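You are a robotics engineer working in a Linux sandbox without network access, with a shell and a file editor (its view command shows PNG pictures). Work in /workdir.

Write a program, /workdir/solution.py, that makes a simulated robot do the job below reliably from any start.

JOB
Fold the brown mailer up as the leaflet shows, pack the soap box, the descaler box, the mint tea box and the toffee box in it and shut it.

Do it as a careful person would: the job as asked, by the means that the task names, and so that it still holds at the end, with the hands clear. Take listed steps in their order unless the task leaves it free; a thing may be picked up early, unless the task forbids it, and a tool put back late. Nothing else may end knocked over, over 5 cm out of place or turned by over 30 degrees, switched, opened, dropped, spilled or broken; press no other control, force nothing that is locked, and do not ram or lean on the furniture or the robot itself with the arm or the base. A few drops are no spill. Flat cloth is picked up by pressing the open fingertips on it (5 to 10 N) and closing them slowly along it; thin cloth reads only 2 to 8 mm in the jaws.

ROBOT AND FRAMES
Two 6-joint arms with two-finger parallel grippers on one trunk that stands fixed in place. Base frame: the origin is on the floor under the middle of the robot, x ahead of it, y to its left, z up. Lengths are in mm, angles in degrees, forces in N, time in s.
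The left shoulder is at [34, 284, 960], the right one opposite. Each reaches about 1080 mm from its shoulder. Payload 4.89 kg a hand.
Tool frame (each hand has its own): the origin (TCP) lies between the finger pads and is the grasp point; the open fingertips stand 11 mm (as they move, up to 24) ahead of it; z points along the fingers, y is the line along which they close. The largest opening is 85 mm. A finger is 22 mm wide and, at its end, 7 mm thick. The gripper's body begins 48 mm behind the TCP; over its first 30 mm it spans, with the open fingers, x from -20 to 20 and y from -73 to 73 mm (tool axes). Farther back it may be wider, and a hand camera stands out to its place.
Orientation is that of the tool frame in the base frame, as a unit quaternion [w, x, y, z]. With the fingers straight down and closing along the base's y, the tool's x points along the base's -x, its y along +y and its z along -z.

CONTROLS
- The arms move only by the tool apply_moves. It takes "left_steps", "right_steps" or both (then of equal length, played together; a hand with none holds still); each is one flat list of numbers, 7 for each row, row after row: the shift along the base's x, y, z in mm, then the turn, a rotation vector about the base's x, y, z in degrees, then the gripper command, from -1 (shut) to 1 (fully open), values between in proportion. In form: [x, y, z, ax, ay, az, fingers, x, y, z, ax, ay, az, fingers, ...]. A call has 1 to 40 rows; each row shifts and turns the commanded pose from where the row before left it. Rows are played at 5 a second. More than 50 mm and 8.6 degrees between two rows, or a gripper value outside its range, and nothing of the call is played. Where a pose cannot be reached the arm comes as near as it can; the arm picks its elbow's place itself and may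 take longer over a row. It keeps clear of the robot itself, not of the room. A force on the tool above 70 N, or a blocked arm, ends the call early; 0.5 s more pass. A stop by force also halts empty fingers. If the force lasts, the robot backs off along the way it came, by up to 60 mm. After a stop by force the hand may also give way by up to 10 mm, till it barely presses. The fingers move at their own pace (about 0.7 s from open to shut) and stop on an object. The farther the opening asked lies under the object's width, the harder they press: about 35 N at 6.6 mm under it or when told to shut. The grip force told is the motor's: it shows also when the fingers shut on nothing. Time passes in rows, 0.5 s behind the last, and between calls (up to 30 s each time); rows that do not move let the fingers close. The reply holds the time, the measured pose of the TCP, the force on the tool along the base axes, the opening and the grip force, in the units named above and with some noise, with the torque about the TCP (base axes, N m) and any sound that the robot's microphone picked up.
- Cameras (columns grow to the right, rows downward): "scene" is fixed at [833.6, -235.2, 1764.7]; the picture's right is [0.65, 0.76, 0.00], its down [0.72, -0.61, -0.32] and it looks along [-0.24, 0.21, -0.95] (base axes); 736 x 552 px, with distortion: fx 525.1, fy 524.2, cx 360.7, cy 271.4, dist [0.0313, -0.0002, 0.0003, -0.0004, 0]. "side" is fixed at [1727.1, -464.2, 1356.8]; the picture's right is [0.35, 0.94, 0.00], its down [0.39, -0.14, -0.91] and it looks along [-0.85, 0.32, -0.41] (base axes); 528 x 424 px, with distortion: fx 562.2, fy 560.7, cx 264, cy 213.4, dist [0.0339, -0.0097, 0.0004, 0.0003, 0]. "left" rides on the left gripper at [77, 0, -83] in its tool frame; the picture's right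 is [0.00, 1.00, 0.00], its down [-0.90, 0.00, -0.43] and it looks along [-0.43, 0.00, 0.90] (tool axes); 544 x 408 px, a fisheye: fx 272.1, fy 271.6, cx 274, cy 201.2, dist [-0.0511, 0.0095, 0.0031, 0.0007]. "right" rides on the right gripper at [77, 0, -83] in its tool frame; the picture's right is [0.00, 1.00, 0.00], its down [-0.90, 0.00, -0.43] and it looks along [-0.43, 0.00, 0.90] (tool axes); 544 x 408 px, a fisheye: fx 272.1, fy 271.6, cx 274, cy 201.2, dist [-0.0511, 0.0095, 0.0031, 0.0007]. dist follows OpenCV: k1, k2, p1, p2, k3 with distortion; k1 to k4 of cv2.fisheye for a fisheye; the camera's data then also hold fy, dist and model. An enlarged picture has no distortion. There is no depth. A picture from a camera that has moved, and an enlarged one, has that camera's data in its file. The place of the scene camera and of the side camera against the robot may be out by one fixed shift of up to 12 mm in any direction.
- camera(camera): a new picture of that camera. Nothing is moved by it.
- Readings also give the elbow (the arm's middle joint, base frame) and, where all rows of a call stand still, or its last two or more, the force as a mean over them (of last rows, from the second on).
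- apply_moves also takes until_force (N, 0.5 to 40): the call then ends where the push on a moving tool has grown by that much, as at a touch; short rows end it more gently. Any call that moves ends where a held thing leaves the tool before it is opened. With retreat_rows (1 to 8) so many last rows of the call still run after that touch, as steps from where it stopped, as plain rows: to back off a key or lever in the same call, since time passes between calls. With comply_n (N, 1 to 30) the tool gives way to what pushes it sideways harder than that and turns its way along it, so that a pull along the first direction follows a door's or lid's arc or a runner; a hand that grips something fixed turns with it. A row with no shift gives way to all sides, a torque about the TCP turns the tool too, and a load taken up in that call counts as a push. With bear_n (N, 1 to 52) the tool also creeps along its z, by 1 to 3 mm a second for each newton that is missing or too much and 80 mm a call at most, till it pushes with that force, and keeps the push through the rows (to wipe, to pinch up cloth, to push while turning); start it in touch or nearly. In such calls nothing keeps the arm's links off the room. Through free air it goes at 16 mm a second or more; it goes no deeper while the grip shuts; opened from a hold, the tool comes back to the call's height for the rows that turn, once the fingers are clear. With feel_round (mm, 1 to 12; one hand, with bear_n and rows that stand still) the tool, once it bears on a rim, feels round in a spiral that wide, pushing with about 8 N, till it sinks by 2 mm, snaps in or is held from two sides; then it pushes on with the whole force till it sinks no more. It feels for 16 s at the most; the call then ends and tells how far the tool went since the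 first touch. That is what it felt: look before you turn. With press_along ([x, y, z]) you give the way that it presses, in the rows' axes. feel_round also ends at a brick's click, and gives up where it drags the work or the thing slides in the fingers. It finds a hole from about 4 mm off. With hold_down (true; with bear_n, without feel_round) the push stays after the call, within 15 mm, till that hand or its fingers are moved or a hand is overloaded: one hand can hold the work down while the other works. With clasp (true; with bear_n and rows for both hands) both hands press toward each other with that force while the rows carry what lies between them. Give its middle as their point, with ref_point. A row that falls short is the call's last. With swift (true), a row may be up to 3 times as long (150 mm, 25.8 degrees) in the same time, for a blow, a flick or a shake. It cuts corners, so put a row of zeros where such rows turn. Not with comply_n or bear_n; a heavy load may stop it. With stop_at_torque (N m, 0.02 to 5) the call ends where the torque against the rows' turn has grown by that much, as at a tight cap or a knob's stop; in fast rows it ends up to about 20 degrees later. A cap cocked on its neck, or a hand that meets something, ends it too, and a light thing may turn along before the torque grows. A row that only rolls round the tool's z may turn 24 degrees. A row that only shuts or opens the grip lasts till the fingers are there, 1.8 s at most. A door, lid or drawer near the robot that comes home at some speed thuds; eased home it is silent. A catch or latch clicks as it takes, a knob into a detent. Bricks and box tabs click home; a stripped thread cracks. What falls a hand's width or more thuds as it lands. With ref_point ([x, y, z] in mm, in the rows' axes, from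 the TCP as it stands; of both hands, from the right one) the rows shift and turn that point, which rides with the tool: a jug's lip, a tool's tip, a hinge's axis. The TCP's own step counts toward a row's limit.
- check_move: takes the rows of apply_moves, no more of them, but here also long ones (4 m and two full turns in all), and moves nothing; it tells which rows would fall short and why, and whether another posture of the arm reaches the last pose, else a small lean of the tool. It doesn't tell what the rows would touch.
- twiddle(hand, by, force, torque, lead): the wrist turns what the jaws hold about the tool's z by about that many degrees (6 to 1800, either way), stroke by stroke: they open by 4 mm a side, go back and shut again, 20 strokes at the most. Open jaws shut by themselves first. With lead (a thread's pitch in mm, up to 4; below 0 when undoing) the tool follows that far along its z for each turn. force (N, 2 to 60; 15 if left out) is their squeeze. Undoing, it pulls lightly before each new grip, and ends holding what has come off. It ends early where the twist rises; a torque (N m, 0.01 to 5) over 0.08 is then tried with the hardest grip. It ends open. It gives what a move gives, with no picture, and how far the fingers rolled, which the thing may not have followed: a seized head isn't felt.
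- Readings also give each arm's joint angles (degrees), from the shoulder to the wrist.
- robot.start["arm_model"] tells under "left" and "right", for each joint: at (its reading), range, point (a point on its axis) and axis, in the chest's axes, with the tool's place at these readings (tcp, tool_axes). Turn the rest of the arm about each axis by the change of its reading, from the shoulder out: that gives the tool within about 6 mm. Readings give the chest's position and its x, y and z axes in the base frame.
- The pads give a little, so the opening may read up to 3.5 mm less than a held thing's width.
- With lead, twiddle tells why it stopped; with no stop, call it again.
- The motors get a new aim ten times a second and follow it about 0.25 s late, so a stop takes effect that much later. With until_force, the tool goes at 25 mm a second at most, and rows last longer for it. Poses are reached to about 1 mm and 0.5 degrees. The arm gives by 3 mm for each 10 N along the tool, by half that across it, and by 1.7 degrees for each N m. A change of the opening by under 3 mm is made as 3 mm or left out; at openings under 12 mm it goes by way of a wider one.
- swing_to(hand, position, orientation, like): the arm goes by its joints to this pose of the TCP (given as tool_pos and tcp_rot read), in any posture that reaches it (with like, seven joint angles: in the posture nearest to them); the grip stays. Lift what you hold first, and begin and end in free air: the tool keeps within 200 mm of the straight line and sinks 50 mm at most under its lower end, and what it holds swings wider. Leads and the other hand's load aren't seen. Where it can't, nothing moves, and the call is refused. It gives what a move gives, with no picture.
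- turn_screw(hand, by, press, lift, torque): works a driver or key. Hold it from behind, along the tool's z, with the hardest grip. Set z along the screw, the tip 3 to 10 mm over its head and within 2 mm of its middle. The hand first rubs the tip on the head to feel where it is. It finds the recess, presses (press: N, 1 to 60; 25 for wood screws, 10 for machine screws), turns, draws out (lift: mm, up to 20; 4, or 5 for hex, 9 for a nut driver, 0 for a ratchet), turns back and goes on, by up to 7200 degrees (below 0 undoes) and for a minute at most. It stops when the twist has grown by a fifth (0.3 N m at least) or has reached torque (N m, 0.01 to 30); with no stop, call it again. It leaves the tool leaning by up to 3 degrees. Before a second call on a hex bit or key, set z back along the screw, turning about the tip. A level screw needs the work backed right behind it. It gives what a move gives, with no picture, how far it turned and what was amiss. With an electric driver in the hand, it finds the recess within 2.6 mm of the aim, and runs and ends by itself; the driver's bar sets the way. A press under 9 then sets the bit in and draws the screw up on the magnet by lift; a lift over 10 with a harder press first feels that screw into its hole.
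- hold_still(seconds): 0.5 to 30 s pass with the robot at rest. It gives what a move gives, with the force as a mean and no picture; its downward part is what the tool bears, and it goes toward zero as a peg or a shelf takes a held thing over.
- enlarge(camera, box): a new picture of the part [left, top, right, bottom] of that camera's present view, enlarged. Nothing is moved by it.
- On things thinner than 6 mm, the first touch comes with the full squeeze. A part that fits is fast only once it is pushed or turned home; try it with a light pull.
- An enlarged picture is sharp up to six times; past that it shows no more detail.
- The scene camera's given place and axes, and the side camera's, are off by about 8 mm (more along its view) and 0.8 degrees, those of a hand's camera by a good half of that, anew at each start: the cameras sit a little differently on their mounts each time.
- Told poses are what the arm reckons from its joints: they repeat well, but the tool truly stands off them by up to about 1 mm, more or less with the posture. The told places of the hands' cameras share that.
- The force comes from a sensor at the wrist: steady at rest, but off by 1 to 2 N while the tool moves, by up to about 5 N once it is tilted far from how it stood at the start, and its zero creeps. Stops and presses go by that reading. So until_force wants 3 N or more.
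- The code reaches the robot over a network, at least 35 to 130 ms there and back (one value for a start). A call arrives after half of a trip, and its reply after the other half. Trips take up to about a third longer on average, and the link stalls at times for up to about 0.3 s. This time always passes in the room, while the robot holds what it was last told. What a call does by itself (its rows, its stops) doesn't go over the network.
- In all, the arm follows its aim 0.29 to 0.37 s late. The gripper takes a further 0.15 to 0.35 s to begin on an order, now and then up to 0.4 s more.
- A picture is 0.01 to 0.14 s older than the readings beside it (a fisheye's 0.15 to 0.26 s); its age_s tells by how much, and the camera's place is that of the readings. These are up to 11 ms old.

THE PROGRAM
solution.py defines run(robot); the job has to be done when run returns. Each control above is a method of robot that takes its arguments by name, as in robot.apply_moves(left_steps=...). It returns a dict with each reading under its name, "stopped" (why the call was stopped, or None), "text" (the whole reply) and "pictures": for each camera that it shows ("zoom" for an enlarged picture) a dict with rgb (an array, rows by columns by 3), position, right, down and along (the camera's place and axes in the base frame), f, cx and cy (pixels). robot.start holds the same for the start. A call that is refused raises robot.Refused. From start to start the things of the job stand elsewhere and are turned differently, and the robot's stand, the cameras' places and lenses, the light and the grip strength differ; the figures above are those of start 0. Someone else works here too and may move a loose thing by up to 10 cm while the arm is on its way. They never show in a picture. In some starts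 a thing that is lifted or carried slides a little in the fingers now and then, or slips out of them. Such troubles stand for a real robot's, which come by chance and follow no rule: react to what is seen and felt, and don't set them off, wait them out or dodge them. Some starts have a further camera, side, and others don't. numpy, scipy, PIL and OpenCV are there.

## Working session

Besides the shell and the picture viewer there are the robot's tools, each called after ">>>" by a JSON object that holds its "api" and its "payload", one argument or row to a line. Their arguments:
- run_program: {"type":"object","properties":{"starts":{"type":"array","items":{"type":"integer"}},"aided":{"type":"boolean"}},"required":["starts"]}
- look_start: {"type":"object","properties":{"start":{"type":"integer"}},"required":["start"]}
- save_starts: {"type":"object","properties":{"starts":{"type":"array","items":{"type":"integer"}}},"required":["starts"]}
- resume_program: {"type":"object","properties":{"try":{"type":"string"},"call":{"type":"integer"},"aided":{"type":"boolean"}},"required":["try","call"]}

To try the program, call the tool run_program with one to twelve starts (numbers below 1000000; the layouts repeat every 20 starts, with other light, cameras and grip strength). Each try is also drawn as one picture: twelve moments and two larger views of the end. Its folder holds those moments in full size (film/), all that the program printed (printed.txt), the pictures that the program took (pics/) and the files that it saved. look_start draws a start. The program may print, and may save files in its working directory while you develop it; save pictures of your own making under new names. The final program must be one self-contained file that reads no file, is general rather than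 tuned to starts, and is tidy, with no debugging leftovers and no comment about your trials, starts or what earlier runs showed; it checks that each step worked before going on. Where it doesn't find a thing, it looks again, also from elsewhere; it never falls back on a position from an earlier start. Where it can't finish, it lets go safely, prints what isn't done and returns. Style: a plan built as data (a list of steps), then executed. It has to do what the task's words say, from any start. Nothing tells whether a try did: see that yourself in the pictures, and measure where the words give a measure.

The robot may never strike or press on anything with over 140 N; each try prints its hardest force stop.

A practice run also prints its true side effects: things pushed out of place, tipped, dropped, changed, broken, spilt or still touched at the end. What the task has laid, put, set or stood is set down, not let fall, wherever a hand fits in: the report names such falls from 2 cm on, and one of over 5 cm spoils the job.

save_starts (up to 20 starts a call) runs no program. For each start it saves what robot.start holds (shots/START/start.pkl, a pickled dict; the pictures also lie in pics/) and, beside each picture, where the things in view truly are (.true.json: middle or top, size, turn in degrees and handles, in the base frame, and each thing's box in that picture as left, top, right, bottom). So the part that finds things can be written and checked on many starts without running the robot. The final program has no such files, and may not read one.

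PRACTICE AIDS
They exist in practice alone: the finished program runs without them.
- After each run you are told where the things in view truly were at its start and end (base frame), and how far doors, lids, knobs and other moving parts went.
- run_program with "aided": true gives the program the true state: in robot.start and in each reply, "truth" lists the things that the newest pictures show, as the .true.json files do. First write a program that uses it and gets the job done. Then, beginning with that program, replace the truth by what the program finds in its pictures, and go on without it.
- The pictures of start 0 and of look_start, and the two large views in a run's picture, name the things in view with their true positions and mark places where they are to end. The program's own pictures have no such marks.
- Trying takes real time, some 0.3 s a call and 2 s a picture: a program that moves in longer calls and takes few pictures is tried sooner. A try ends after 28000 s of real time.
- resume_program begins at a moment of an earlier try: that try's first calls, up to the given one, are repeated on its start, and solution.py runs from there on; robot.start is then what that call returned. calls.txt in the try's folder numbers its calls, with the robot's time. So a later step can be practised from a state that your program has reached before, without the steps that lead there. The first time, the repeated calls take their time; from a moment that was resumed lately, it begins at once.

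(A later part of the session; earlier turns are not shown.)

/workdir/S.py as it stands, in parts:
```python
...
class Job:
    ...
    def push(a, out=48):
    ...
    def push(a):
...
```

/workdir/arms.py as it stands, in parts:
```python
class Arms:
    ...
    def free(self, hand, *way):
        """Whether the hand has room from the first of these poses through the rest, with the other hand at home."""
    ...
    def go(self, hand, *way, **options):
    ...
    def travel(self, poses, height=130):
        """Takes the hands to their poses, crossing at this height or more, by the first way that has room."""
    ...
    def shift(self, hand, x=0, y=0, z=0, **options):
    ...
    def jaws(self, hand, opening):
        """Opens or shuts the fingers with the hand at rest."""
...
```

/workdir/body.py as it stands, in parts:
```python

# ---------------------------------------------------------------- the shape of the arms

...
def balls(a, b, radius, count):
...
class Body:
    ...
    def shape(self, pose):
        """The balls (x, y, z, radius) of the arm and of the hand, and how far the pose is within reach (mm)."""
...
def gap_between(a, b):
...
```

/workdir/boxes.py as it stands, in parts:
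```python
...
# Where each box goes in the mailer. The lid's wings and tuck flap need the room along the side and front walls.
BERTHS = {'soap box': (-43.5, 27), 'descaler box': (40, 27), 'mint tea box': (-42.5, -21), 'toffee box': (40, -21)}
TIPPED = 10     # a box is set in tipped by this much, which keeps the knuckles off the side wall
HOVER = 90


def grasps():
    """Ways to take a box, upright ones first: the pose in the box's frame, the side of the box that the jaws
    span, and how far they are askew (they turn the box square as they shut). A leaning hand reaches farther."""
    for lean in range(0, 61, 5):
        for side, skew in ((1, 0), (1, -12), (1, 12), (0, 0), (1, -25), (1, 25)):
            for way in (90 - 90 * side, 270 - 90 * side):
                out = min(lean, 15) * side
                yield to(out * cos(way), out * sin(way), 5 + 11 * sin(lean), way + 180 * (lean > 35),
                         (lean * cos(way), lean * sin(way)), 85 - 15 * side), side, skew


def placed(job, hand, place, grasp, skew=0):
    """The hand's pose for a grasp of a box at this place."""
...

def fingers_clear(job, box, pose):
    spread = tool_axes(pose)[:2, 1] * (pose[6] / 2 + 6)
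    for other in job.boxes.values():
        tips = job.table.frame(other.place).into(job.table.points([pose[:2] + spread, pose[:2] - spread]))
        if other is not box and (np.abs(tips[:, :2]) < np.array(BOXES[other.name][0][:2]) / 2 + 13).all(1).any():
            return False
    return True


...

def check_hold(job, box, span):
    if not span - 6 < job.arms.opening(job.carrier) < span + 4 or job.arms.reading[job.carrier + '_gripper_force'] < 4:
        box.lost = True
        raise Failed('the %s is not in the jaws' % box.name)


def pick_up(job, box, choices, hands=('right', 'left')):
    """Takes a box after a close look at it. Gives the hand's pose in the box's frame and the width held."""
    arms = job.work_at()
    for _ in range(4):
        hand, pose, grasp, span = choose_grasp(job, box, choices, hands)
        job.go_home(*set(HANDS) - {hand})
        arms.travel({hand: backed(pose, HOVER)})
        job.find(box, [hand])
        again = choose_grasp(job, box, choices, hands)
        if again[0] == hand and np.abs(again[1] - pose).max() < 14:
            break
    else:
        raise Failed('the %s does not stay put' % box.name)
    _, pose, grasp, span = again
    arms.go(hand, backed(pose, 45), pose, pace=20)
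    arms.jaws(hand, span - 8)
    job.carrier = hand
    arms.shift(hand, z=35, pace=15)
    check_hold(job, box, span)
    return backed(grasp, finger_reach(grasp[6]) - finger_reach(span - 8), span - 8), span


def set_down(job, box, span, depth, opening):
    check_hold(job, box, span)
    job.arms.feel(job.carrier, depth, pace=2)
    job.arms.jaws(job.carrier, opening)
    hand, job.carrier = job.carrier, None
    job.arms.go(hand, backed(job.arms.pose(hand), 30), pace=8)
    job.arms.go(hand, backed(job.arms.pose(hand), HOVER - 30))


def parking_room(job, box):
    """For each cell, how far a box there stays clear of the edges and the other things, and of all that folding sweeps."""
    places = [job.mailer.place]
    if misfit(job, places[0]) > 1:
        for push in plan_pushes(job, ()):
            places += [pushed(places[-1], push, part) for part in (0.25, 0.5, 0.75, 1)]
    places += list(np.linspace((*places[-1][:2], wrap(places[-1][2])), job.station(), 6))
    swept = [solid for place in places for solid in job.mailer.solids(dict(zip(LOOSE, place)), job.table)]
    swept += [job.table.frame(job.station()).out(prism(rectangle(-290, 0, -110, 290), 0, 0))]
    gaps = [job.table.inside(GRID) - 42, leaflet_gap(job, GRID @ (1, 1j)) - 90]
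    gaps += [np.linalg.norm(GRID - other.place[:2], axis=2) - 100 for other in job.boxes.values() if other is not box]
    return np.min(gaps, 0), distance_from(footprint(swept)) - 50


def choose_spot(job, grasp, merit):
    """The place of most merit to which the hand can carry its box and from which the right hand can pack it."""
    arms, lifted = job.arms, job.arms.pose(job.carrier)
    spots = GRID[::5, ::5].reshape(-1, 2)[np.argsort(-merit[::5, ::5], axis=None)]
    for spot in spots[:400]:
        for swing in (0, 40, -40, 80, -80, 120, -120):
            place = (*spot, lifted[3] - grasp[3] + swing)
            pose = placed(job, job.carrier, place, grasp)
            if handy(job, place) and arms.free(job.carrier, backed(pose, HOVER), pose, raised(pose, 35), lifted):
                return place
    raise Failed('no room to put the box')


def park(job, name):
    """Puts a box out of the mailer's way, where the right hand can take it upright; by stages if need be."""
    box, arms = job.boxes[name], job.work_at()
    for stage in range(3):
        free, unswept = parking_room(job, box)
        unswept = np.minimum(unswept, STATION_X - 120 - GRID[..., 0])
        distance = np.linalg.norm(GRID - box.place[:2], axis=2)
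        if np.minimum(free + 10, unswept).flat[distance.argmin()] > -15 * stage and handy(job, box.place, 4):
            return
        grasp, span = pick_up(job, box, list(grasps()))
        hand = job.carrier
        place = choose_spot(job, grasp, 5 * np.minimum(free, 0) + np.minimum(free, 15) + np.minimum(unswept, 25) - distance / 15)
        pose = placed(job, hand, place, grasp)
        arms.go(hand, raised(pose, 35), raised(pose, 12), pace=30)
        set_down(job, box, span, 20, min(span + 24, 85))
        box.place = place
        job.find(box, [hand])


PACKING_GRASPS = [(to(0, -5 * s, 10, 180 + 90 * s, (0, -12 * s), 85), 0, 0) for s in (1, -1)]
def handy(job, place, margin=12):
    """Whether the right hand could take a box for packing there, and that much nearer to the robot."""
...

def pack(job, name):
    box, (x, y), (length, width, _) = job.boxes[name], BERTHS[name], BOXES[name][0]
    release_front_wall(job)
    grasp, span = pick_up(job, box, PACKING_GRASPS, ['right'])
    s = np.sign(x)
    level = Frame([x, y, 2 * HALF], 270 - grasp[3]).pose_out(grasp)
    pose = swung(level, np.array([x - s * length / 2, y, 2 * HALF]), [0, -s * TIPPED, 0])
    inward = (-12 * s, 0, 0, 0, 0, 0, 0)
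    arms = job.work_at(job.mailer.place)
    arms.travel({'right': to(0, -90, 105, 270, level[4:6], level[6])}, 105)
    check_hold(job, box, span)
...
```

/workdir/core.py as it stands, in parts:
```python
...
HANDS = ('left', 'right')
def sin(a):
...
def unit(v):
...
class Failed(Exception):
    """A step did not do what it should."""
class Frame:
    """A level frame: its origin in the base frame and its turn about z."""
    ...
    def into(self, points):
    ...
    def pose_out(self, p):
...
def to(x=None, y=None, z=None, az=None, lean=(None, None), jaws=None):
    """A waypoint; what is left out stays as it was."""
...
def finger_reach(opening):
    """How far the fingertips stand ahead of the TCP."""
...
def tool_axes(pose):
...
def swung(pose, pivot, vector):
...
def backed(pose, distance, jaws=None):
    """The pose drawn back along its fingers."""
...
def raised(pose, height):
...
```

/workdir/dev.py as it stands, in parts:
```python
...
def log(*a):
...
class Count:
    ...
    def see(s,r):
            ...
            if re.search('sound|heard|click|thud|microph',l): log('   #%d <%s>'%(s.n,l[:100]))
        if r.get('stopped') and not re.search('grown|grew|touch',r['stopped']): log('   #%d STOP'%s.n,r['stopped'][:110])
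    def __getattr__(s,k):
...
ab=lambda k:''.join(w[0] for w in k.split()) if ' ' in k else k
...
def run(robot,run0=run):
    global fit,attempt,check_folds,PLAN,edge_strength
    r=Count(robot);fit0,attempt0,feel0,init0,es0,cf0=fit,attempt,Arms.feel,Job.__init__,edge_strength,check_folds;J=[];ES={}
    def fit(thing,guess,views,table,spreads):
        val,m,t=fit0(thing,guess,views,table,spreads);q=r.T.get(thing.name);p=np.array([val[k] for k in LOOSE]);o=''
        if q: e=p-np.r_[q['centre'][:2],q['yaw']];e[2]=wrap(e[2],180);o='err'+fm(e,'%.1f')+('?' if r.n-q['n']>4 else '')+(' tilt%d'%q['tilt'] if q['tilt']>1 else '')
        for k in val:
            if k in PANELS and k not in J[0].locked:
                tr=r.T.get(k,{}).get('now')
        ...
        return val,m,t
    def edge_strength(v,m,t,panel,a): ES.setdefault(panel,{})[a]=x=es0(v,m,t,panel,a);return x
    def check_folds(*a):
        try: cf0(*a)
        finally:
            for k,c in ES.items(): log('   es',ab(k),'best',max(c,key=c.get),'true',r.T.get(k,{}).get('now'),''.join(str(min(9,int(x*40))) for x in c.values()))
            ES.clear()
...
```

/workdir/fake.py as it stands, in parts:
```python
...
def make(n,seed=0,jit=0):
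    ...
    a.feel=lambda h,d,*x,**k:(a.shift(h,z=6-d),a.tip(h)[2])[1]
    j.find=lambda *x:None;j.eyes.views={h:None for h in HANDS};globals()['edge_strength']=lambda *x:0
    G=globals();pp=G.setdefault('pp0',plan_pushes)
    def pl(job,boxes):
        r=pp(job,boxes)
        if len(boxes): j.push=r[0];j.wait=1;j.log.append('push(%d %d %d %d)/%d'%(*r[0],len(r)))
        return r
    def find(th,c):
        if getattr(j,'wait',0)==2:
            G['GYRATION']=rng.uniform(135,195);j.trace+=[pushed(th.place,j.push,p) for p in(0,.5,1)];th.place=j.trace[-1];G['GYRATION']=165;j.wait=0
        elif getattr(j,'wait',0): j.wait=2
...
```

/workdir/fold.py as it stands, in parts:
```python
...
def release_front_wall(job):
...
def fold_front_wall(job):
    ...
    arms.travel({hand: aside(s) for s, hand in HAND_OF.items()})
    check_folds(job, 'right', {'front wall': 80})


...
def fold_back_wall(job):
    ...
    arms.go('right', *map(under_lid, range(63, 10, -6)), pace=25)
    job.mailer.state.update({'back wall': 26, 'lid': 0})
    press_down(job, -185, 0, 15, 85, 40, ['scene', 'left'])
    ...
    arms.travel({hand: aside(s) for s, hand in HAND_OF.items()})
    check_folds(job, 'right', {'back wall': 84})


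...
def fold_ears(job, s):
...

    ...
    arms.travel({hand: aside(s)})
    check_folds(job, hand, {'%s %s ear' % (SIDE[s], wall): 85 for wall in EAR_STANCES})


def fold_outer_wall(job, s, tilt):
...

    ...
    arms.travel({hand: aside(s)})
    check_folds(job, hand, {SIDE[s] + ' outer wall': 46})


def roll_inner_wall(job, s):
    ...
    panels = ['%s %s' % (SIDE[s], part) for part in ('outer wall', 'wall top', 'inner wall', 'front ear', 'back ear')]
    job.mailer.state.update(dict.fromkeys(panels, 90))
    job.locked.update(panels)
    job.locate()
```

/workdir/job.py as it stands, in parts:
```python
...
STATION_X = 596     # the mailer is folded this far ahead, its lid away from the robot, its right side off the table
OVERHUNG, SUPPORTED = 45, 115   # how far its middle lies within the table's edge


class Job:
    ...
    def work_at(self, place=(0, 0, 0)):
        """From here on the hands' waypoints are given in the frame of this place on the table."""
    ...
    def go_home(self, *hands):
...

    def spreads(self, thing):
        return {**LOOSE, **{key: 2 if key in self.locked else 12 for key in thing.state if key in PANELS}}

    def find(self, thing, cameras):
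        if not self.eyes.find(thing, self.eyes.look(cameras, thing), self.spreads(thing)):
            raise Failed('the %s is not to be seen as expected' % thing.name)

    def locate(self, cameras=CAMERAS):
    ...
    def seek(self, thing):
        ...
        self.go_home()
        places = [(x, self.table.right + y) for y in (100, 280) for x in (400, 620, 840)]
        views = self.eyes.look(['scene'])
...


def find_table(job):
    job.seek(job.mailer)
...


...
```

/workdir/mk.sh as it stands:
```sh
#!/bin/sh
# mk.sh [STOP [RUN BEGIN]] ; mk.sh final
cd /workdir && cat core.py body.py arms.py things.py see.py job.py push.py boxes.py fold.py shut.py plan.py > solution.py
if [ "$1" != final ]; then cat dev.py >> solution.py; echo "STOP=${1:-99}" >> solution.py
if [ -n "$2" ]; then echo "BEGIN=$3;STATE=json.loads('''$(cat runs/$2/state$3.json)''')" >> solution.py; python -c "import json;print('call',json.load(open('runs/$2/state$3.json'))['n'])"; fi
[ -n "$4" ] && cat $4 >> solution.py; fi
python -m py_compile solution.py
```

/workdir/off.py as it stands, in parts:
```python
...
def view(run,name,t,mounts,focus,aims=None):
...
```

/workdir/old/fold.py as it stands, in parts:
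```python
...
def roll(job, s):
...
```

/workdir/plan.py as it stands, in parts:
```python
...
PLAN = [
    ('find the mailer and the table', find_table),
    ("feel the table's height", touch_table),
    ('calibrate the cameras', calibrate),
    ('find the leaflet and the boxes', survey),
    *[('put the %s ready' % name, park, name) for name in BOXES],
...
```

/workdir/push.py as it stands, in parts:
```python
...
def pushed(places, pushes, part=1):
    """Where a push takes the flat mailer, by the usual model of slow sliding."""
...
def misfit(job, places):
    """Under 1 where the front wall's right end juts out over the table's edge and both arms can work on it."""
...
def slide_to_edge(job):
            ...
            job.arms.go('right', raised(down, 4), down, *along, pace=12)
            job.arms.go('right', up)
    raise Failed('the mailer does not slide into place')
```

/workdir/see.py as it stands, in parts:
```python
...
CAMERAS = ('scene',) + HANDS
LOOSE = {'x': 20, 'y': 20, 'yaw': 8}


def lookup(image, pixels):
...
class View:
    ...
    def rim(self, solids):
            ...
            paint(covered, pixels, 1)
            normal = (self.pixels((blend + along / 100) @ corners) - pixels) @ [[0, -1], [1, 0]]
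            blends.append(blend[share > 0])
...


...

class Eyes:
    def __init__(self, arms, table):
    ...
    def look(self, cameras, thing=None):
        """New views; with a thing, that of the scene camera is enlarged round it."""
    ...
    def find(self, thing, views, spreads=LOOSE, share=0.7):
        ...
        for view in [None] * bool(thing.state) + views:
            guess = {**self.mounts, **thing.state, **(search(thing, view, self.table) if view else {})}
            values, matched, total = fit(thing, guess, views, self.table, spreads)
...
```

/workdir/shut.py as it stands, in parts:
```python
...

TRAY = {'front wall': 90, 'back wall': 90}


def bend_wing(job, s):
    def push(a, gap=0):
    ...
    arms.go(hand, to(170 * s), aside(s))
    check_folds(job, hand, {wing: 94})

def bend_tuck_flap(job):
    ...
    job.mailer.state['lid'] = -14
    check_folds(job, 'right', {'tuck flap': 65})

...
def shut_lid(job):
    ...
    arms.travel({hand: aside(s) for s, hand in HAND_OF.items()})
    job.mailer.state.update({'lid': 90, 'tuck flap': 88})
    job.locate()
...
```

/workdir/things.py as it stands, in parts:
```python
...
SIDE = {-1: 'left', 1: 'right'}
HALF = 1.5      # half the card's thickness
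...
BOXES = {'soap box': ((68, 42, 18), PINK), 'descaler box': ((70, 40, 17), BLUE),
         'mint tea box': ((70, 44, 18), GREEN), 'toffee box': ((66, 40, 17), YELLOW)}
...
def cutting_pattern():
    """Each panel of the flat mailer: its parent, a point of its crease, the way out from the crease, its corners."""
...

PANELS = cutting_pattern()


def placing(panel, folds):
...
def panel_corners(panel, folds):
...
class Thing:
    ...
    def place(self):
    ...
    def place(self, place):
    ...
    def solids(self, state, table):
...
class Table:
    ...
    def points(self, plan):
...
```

View /workdir/mine/m.png

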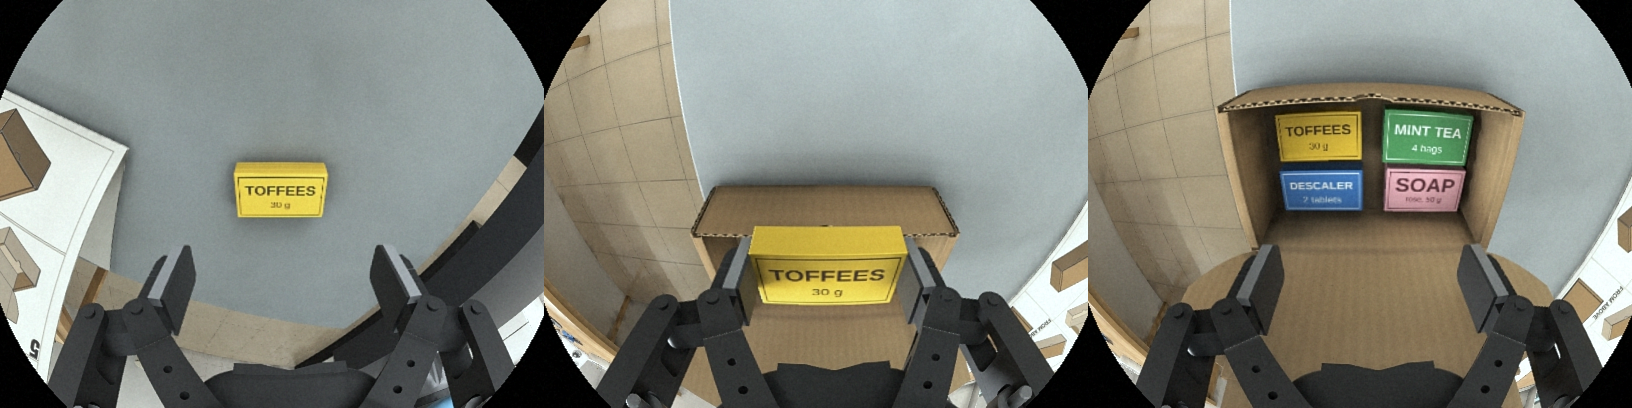

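```bash
cd /workdir && mkdir -p bak030 && cp core.py body.py arms.py things.py see.py job.py push.py boxes.py fold.py shut.py plan.py dev.py bak030/ && python - <<'E'
import re
def sub(f,a,b):
    s=open(f).read();assert s.count(a)==1,(f,a,s.count(a));open(f,'w').write(s.replace(a,b))
def between(f,a,b,new):
    s=open(f).read();i=s.index(a);j=s.index(b,i) if b else len(s);open(f,'w').write(s[:i]+new+s[j:])
between('see.py','def edge_strength','class Eyes','''def plainness(view, frame, panel, folds):
    """The share of a panel's cut edges that the picture shows sharply where these crease angles would put them."""
    _, crease, out, flat = PANELS[panel]
    count = len(flat) // 2
    corners = frame.out(panel_corners(panel, folds)).reshape(2, count, 3).mean(0)
    depths, sharp = (flat[:count, :2] - crease) @ out, []
    for i in range(count):
        length = np.linalg.norm(corners[i] - corners[i - 1])
        if max(depths[i - 1], depths[i]) > 1 and length > 18:
            pixels = view.pixels(np.linspace(corners[i - 1], corners[i], int(length / 2)))
            across = pixels[:, None] + np.arange(-4, 5)[:, None] * (unit(pixels[-1] - pixels[0]) @ SQUARE_TO)
            light = lookup(view.tones, across)[lookup(view.bare_of_arms, across).min(1) == 1][..., 2]
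            sharp += list(np.abs(light[:, 3:] - light[:, :-3]).max(1) > 0.15)
    return np.mean(sharp) if len(sharp) > 15 else np.nan


''')
sub('see.py',"- pixels) @ [[0, -1], [1, 0]]","- pixels) @ SQUARE_TO")
sub('see.py',"LOOSE = {'x': 20, 'y': 20, 'yaw': 8}\n","LOOSE = {'x': 20, 'y': 20, 'yaw': 8}\nSQUARE_TO = np.array([[0, -1], [1, 0]])\n")
between('fold.py','def check_folds','# -----------------------------------------------','''def check_folds(job, angles, carried=None):
    """Checks that the panels, or the one that they carry along, no longer show best where they lay unfolded."""
    job.mailer.state.update(angles)
    frame = job.locate().frame
    for panel, angle in angles.items():
        folded, flat = [np.max([plainness(job.eyes.views['scene'], frame, carried or panel, {**job.mailer.state, panel: a})
                                for a in range(middle - 12, middle + 13, 3)]) for middle in (angle, 0)]
        if folded < 0.6 * flat:
            job.mailer.state[panel] = 0
            raise Failed('the %s has not stayed folded' % panel)


''')
sub('fold.py',"check_folds(job, 'right', {'front wall': 80})","check_folds(job, {'front wall': 82})")
sub('fold.py',"check_folds(job, 'right', {'back wall': 84})","check_folds(job, {'back wall': 84}, 'tuck flap')")
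sub('fold.py',"check_folds(job, hand, {'%s %s ear'","check_folds(job, {'%s %s ear'")
sub('fold.py',"check_folds(job, hand, {SIDE[s] + ' outer wall': 46})","check_folds(job, {SIDE[s] + ' outer wall': 46}, SIDE[s] + ' inner wall')")
sub('fold.py',"{'back wall': 26, 'lid': 0}","{'back wall': 26, 'lid': 0, 'tuck flap': 0}")
sub('fold.py','''    job.mailer.state.update(dict.fromkeys(panels, 90))
    job.locked.update(panels)
''','''    job.locked.update(panels, TRAY)
    job.mailer.state.update(dict.fromkeys(job.locked, 90))
''')
sub('shut.py',"TRAY = {'front wall': 90, 'back wall': 90}\n\n\n","")
sub('things.py',"PANELS = cutting_pattern()\n","PANELS = cutting_pattern()\nTRAY = {'front wall': 90, 'back wall': 90}\n")
sub('job.py',"{key: 2 if key in self.locked else 12 for key in thing.state if key in PANELS}","{key: 12 for key in thing.state if key in PANELS and key not in self.locked}")
sub('shut.py',"check_folds(job, hand, {wing: 94})","check_folds(job, {wing: 94})")
sub('shut.py',"check_folds(job, 'right', {'tuck flap': 65})","check_folds(job, {'tuck flap': 65})")
between('shut.py',"    job.mailer.state.update({'lid': 90",None,'''    arms.go('right', to(150, 130, 130, 313, (30, 28)), to(z=70))
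    job.mailer.state.update({'lid': 90, 'tuck flap': 90, 'left lid wing': 92, 'right lid wing': 92})
    job.locate(['scene', 'right'])
    if job.mailer.state['lid'] < 86 or job.mailer.state['tuck flap'] < 78:
        raise Failed('the lid has sprung open')
''')
sub('push.py',"            job.arms.go('right', up)\n","            job.arms.go('right', up)\n            job.mailer.place = pushed(job.mailer.place, push)\n")
# boxes
sub('boxes.py',"{'soap box': (-43.5, 27), 'descaler box': (40, 27), 'mint tea box': (-42.5, -21), 'toffee box': (40, -21)}","{'soap box': (-43, 28), 'descaler box': (42.5, 28), 'mint tea box': (-42, -23), 'toffee box': (44, -22)}")
sub('boxes.py',"5 + 11 * sin(lean)","8 + 8 * sin(lean)")
between('boxes.py','def fingers_clear','def check_hold','''def hand_clear(job, hand, box, pose):
    """Whether the hand keeps off the other boxes and off all that stands up of the mailer."""
    spread = tool_axes(pose)[:2, 1] * (pose[6] / 2 + 6)
    for other in job.boxes.values():
        tips = job.table.frame(other.place).into(job.table.points([pose[:2] + spread, pose[:2] - spread]))
        if other is not box and (np.abs(tips[:, :2]) < np.array(BOXES[other.name][0][:2]) / 2 + 13).all(1).any():
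            return False
    edges = np.vstack([balls(*ends, 0, 12) for solid in job.mailer.solids(job.mailer.state, job.table)
                       for ends in zip(solid, np.roll(solid, 1, 0))])
    standing = edges[edges[:, 2] > job.table.level + 10]
    return not len(standing) or gap_between(job.arms.bodies[hand].shape(job.arms.frame.pose_out(pose))[1], standing) > 0


def choose_grasp(job, box, choices, hands=('right', 'left')):
    """The first of these grasps that a hand can make, or None."""
    arms = job.work_at()
    for hand in hands:
        for grasp, side, skew in choices:
            pose = placed(job, hand, box.place, grasp, skew)
            if arms.free(hand, backed(pose, HOVER), pose, raised(pose, LOW)) and hand_clear(job, hand, box, pose):
                return hand, pose, grasp, BOXES[box.name][0][side]
    return None


''')
between('boxes.py','def pick_up','def set_down','''def in_mailer_frame(job, box):
    return job.table.frame(job.mailer.place).into(box.solids(box.state, job.table)[0])


def pick_up(job, box, choices, hands=('right', 'left')):
    """Takes a box after a close look at it. Gives the hand's pose in the box's frame and the width held."""
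    arms, seen_from = job.work_at(), {}
    for _ in range(5):
        choice = choose_grasp(job, box, choices, hands)
        if not choice:
            raise Failed('the %s is out of reach' % box.name)
        hand, pose, grasp, span = choice
        if hand in seen_from and np.abs(seen_from[hand] - pose).max() < 14:
            break
        job.go_home(*set(HANDS) - {hand})
        arms.travel({hand: backed(pose, HOVER)})
        job.find(box, [hand])
        seen_from = {hand: pose}
    else:
        raise Failed('the %s does not stay put' % box.name)
    arms.go(hand, backed(pose, 45), pose, pace=20)
    arms.jaws(hand, span - 8)
    job.carrier = hand
    check_hold(job, box, span)
    by_walls = job.locked and in_mailer_frame(job, box)[:, 1].max() > -65
    arms.shift(hand, z=HIGH if by_walls else LOW, pace=15)
    check_hold(job, box, span)
    return backed(grasp, finger_reach(grasp[6]) - finger_reach(span - 8), span - 8), span


''')
sub('boxes.py',"HOVER = 90\n","HOVER, LOW, HIGH = 90, 35, 80   # the hand looks from the first height and carries at the second, or over walls\n")
sub('boxes.py',"    if misfit(job, places[0]) > 1:\n","    if not job.locked and misfit(job, places[0]) > 1:\n")
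sub('boxes.py',"backed(pose, HOVER), pose, raised(pose, 35), lifted)","backed(pose, HOVER), pose, raised(pose, LOW), lifted)")
sub('boxes.py',"> -15 * stage and handy(job, box.place, 4):\n            return\n","> -15 * stage:\n            if handy(job, box.place, 4) and choose_grasp(job, box, PACKING_GRASPS, ['right']):\n                return\n")
sub('boxes.py',"arms.go(hand, raised(pose, 35), raised(pose, 12), pace=30)","arms.go(hand, raised(pose, arms.pose(hand)[2] - pose[2]), raised(pose, 12), pace=30)")
between('boxes.py','def pack(',None,'''def stowed(job, box):
    return (np.abs(in_mailer_frame(job, box)[:, :2]) < (92, 60)).all()


def slide_in_jaws(job, box, held):
    """How far the right hand's last view shows its box to have slid sideways from the frame `held`."""
    guess = dict(zip(('x', 'y', 'z', 'yaw'), (*held.origin - (0, 0, job.table.level), held.yaw)))
    values, matched, _ = fit(box, {**job.eyes.mounts, **guess}, [job.eyes.views['right']], job.table, {'x': 6, 'y': 6, 'z': 2})
    return held.into([values['x'], values['y'], 0])[1] if matched > 12 else 0


def pack(job, name):
    box, (x, y), length = job.boxes[name], BERTHS[name], BOXES[name][0][0]
    release_front_wall(job)
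    if not choose_grasp(job, box, PACKING_GRASPS, ['right']):
        if stowed(job, box):
            return
        park(job, name)
    grasp, span = pick_up(job, box, PACKING_GRASPS, ['right'])
    arms, s, yaw = job.work_at(job.mailer.place), np.sign(x), 270 - grasp[3]
    before_wall = Frame([x - 12 * s, -115, arms.pose('right')[2] - grasp[2]], yaw)
    arms.travel({'right': before_wall.pose_out(grasp)}, 0)
    held = Frame(arms.frame.out(before_wall.origin), arms.frame.yaw + yaw)
    job.locate(['scene', 'right'])
    check_hold(job, box, span)
    grasp[1] -= slide_in_jaws(job, box, held)
    level = Frame([x, y, 2 * HALF], yaw).pose_out(grasp)
    pose = swung(level, np.array([x - s * length / 2, y, 2 * HALF]), [0, -s * TIPPED, 0])
    inner = pose - (12 * s, 0, 0, 0, 0, 0, 0)
    arms.go('right', to(z=level[2] + HIGH), raised(inner, HIGH), raised(inner, 24), raised(pose, 22), pace=20)
    set_down(job, box, span, 28, span + 6)
    box.place = *arms.frame.out([x, y, 0])[:2], arms.frame.yaw
    arms.go('right', OVER_TRAY)
    job.find(box, ['right'])
    if not stowed(job, box):
        raise Failed('the %s does not lie in the mailer' % name)
''')
sub('job.py',"OVERHUNG, SUPPORTED = 45, 115   # how far its middle lies within the table's edge\n","OVERHUNG, SUPPORTED = 45, 115   # how far its middle lies within the table's edge\nOVER_TRAY = to(0, 0, 130, 270, (0, -8), 85)\n")
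between('job.py','    def spreads','    def find','''    def spreads(self, thing):
        if thing.name in BOXES:
            return {**LOOSE, 'z': 4} if self.locked else LOOSE
        return {**LOOSE, **{key: 12 for key in thing.state if key in PANELS and key not in self.locked}}

''')
sub('see.py',"guess = {**self.mounts, **thing.state, **(","guess = {**self.mounts, **thing.state, 'z': 0, **(")
between('job.py',"        places = [(x, self.table.right + y)","def find_table",'''        posts = [to(x, self.table.right + y, 320, 180, (0, 0), 85) for y in (100, 280) for x in (400, 620, 840)]
        if self.locked and thing.name in BOXES:
            posts.insert(0, Frame([*self.mailer.place[:2], 0], self.mailer.place[2]).pose_out(OVER_TRAY))
        views = self.eyes.look(['scene'])
        while not self.eyes.find(thing, views, self.spreads(thing), 0.3 if thing is self.leaflet else 0.6):
            if not posts:
                raise Failed('the %s is nowhere to be seen' % thing.name)
            self.arms.travel({'right': posts.pop(0)})
            views = self.eyes.look(['right'])


''')
# dev
s=open('dev.py').read()
s=s.replace("global fit,attempt,check_folds,PLAN,edge_strength","global fit,attempt,check_folds,PLAN,plainness").replace("Job.__init__,edge_strength,","Job.__init__,plainness,")
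s=s.replace("def edge_strength(v,m,t,panel,a): ES.setdefault(panel,{})[a]=x=es0(v,m,t,panel,a);return x","def plainness(v,f,panel,folds): x=es0(v,f,panel,folds);ES.setdefault(panel,[]).append(x);return x")
s=s.replace("""log('   es',ab(k),'best',max(c,key=c.get),'true',r.T.get(k,{}).get('now'),''.join(str(min(9,int(x*40))) for x in c.values()))""","""log('   es',ab(k),'%.2f/%.2f'%(np.max(c[:9]),np.max(c[9:])),'true',*[r.T.get(q,{}).get('now') for q in a[1]])""")
s=s.replace("'grown|grew|touch'","'grown|grew|touch|changed by as much'")
s=s.replace("p=np.array([val[k] for k in LOOSE]);o=''","p=np.array([{**guess,**val}[k] for k in LOOSE]);o=''")
s=s.replace("        for k in val:\n","        if 'z' in val: o+=' z=%.1f'%val['z']+('/%.1f'%(q['centre'][2]-748.75) if q else '')\n        for k in val:\n")
open('dev.py','w').write(s)
s=open('fake.py').read()
s=s.replace("j.eyes.views={h:None for h in HANDS};globals()['edge_strength']=lambda *x:0","j.eyes.views={h:None for h in CAMERAS};globals()['plainness']=lambda *x:0;globals()['slide_in_jaws']=lambda *x:0")
open('fake.py','w').write(s)
E
./mk.sh && (python fake.py 4 25 'range(10)' > /tmp/f1 & python fake.py 4 25 'range(10,20)' > /tmp/f2; wait; cat /tmp/f1 /tmp/f2 | sed 's/push([^)]*)/P/g' | cut -c1-200)
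```

```text
0 260s cpu8 mi:r15 to:r0 P/2 P/1 P/3 P/3 P/4 P/3 P/3 P/2 P/6 P/5  FAIL fold the front wall up: the mailer does not slide into place [('fold_front_wall', 91), ('slide_to_edge', 112)]
1 275s cpu10 so:r0 de:r0 mi:r20 to:r15 P/3 P/3 P/3 P/1 P/3 P/2 P/2 P/2  FAIL fold the front wall up: the mailer does not slide into place [('fold_front_wall', 91), ('slide_to_edge', 112)]
2 640s cpu9 de:r0 mi:r35 to:r25 P/2 so:r12 de:r12 mi:r12 to:r12  [8:-10]
3 123s cpu5 mi:r0 to:r15 P/2 P/2 P/3 P/1 P/1 P/1  FAIL fold the front wall up: there is no room for the arms [('fold_front_wall', 91), ('slide_to_edge', 98), ('travel', 118), ('move', 76)]
4 298s cpu11 so:r0 de:r0 mi:r15 to:l10 P/2 P/2 P/3 P/4 P/5 P/5 P/4 P/6  FAIL fold the front wall up: the mailer does not slide into place [('fold_front_wall', 91), ('slide_to_edge', 112)]
5 282s cpu9 so:r0 de:r0 mi:r15 to:r20 P/2 P/2 P/2 P/2 P/2 P/2 P/1 P/3  FAIL fold the front wall up: the mailer does not slide into place [('fold_front_wall', 91), ('slide_to_edge', 112)]
6 241s cpu9 so:r0 de:r0 mi:r45 to:r30 P/6 P/5 P/4 P/4 P/1 P/1 P/1 P/1  FAIL fold the front wall up: no way to push the mailer [('fold_front_wall', 91), ('slide_to_edge', 103), ('pl', 24), ('plan_pushe
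7 165s cpu6 de:r0 mi:r15 to:r15 P/3 P/4 P/5 P/1 P/1 P/1 P/1  FAIL fold the front wall up: there is no room for the arms [('fold_front_wall', 91), ('slide_to_edge', 98), ('travel', 118), ('move', 76)]
8 183s cpu6 de:r0 mi:r5 to:r20 P/2 P/2 P/3 P/2 P/2 P/1 P/2 P/3 P/1  FAIL fold the front wall up: no way to push the mailer [('fold_front_wall', 91), ('slide_to_edge', 103), ('pl', 24), ('plan_pushes',
9 223s cpu9 so:r0 mi:r20 to:r35 P/2 P/2 P/3 P/6 P/1 P/1 P/1 P/1 P/1  FAIL fold the front wall up: there is no room for the arms [('fold_front_wall', 91), ('slide_to_edge', 98), ('travel', 118), ('move
10 700s cpu12 de:r0 mi:r15 to:r50 P/2 P/2 P/1 P/3 P/2 so:r12 de:r12 mi:r12 to:r12  [8:-10]
11 89s cpu4 mi:r30 to:r20 P/3 P/2 P/1  FAIL fold the front wall up: no way to push the mailer [('fold_front_wall', 91), ('slide_to_edge', 103), ('pl', 24), ('plan_pushes', 91)]
12 232s cpu9 mi:r10 to:r20 P/1 P/3 P/2 P/3 P/4 P/3 P/2 P/2 P/3 P/1  FAIL fold the front wall up: the mailer does not slide into place [('fold_front_wall', 91), ('slide_to_edge', 112)]
13 253s cpu10 so:r0 mi:r50 to:r15 P/2 P/2 P/1 P/3 P/3 P/5 P/5 P/3 P/3  FAIL fold the front wall up: the mailer does not slide into place [('fold_front_wall', 91), ('slide_to_edge', 112)]
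14 195s cpu8 de:r0 mi:r15 to:r15 P/2 P/1 P/2 P/2 P/5 P/1 P/1 P/1 P/1  FAIL fold the front wall up: no way to push the mailer [('fold_front_wall', 91), ('slide_to_edge', 103), ('pl', 24), ('plan_pushes
15 628s cpu9 mi:r10 to:r15 P/2 so:r12 de:r12 mi:r12 to:r12  [8:-10]
16 282s cpu10 so:r0 mi:r5 to:r20 P/2 P/3 P/4 P/5 P/3 P/3 P/3 P/3 P/4  FAIL fold the front wall up: the mailer does not slide into place [('fold_front_wall', 91), ('slide_to_edge', 112)]
17 286s cpu11 so:r0 mi:r5 to:l5 P/3 P/5 P/4 P/2 P/2 P/3 P/4 P/4 P/4  FAIL fold the front wall up: the mailer does not slide into place [('fold_front_wall', 91), ('slide_to_edge', 112)]
18 700s cpu12 de:r0 mi:l20 to:r5 P/2 P/1 P/2 P/2 so:r12 de:r12 mi:r12 to:r12  [8:-10]
19 705s cpu11 mi:r5 to:r5 P/3 P/2 P/2 P/3 P/2 P/2 so:r12 de:r12 mi:r12 to:r12  [8:-10]
```

```bash
cd /workdir && sed -i "s/j.push=r\[0\];/j.push=r[0];j.before=job.mailer.place;/; s/pushed(th.place,j.push,p)/pushed(j.before,j.push,p)/" fake.py && cat > fk.sh <<'E'
#!/bin/sh
cd /workdir; python fake.py ${1:-4} ${2:-25} 'range(10)' > /tmp/f1 2>&1 & python fake.py ${1:-4} ${2:-25} 'range(10,20)' > /tmp/f2 2>&1; wait; cat /tmp/f1 /tmp/f2 | sed 's/push([^)]*)[^ ]* /P/g; s/so:r12 de:r12 mi:r12 to:r12//' | cut -c1-200
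E
chmod +x fk.sh; ./fk.sh
```

```text
0 652s cpu9 mi:r15 to:r0 PP  [8:-10]
1 704s cpu11 so:r0 de:r0 mi:r20 to:r15 PPP  [8:-10]
2 651s cpu9 de:r0 mi:r35 to:r25 PP  [8:-10]
3 648s cpu10 mi:r0 to:r15 PP  [8:-10]
4 690s cpu11 so:r0 de:r0 mi:r15 to:l10 PP  [8:-10]
5 672s cpu10 so:r0 de:r0 mi:r15 to:r20 PP  [8:-10]
6 720s cpu12 so:r0 de:r0 mi:r45 to:r30 PPPPPso:r12 de:r12 mi:r12  [8:-10]
7 688s cpu11 de:r0 mi:r15 to:r15 PPPP  [8:-10]
8 659s cpu10 de:r0 mi:r5 to:r20 PP  [8:-10]
9 655s cpu10 so:r0 mi:r20 to:r35 PP  [8:-10]
10 659s cpu10 de:r0 mi:r15 to:r50 PP  [8:-10]
11 726s cpu12 mi:r30 to:r20 PPPPPPPPso:r12 de:r12  [8:-10]
12 624s cpu9 mi:r10 to:r20 P  [8:-10]
13 649s cpu9 so:r0 mi:r50 to:r15 PP  [8:-10]
14 662s cpu10 de:r0 mi:r15 to:r15 PP  [8:-10]
15 642s cpu9 mi:r10 to:r15 PP  [8:-10]
16 657s cpu10 so:r0 mi:r5 to:r20 PP  [8:-10]
17 714s cpu12 so:r0 mi:r5 to:l5 PPPP  [8:-10]
18 677s cpu10 de:r0 mi:l20 to:r5 PP  [8:-10]
19 643s cpu9 mi:r5 to:r5 PP  [8:-10]
```

```bash
cd /workdir && ./mk.sh
```

```text
(no output)
```

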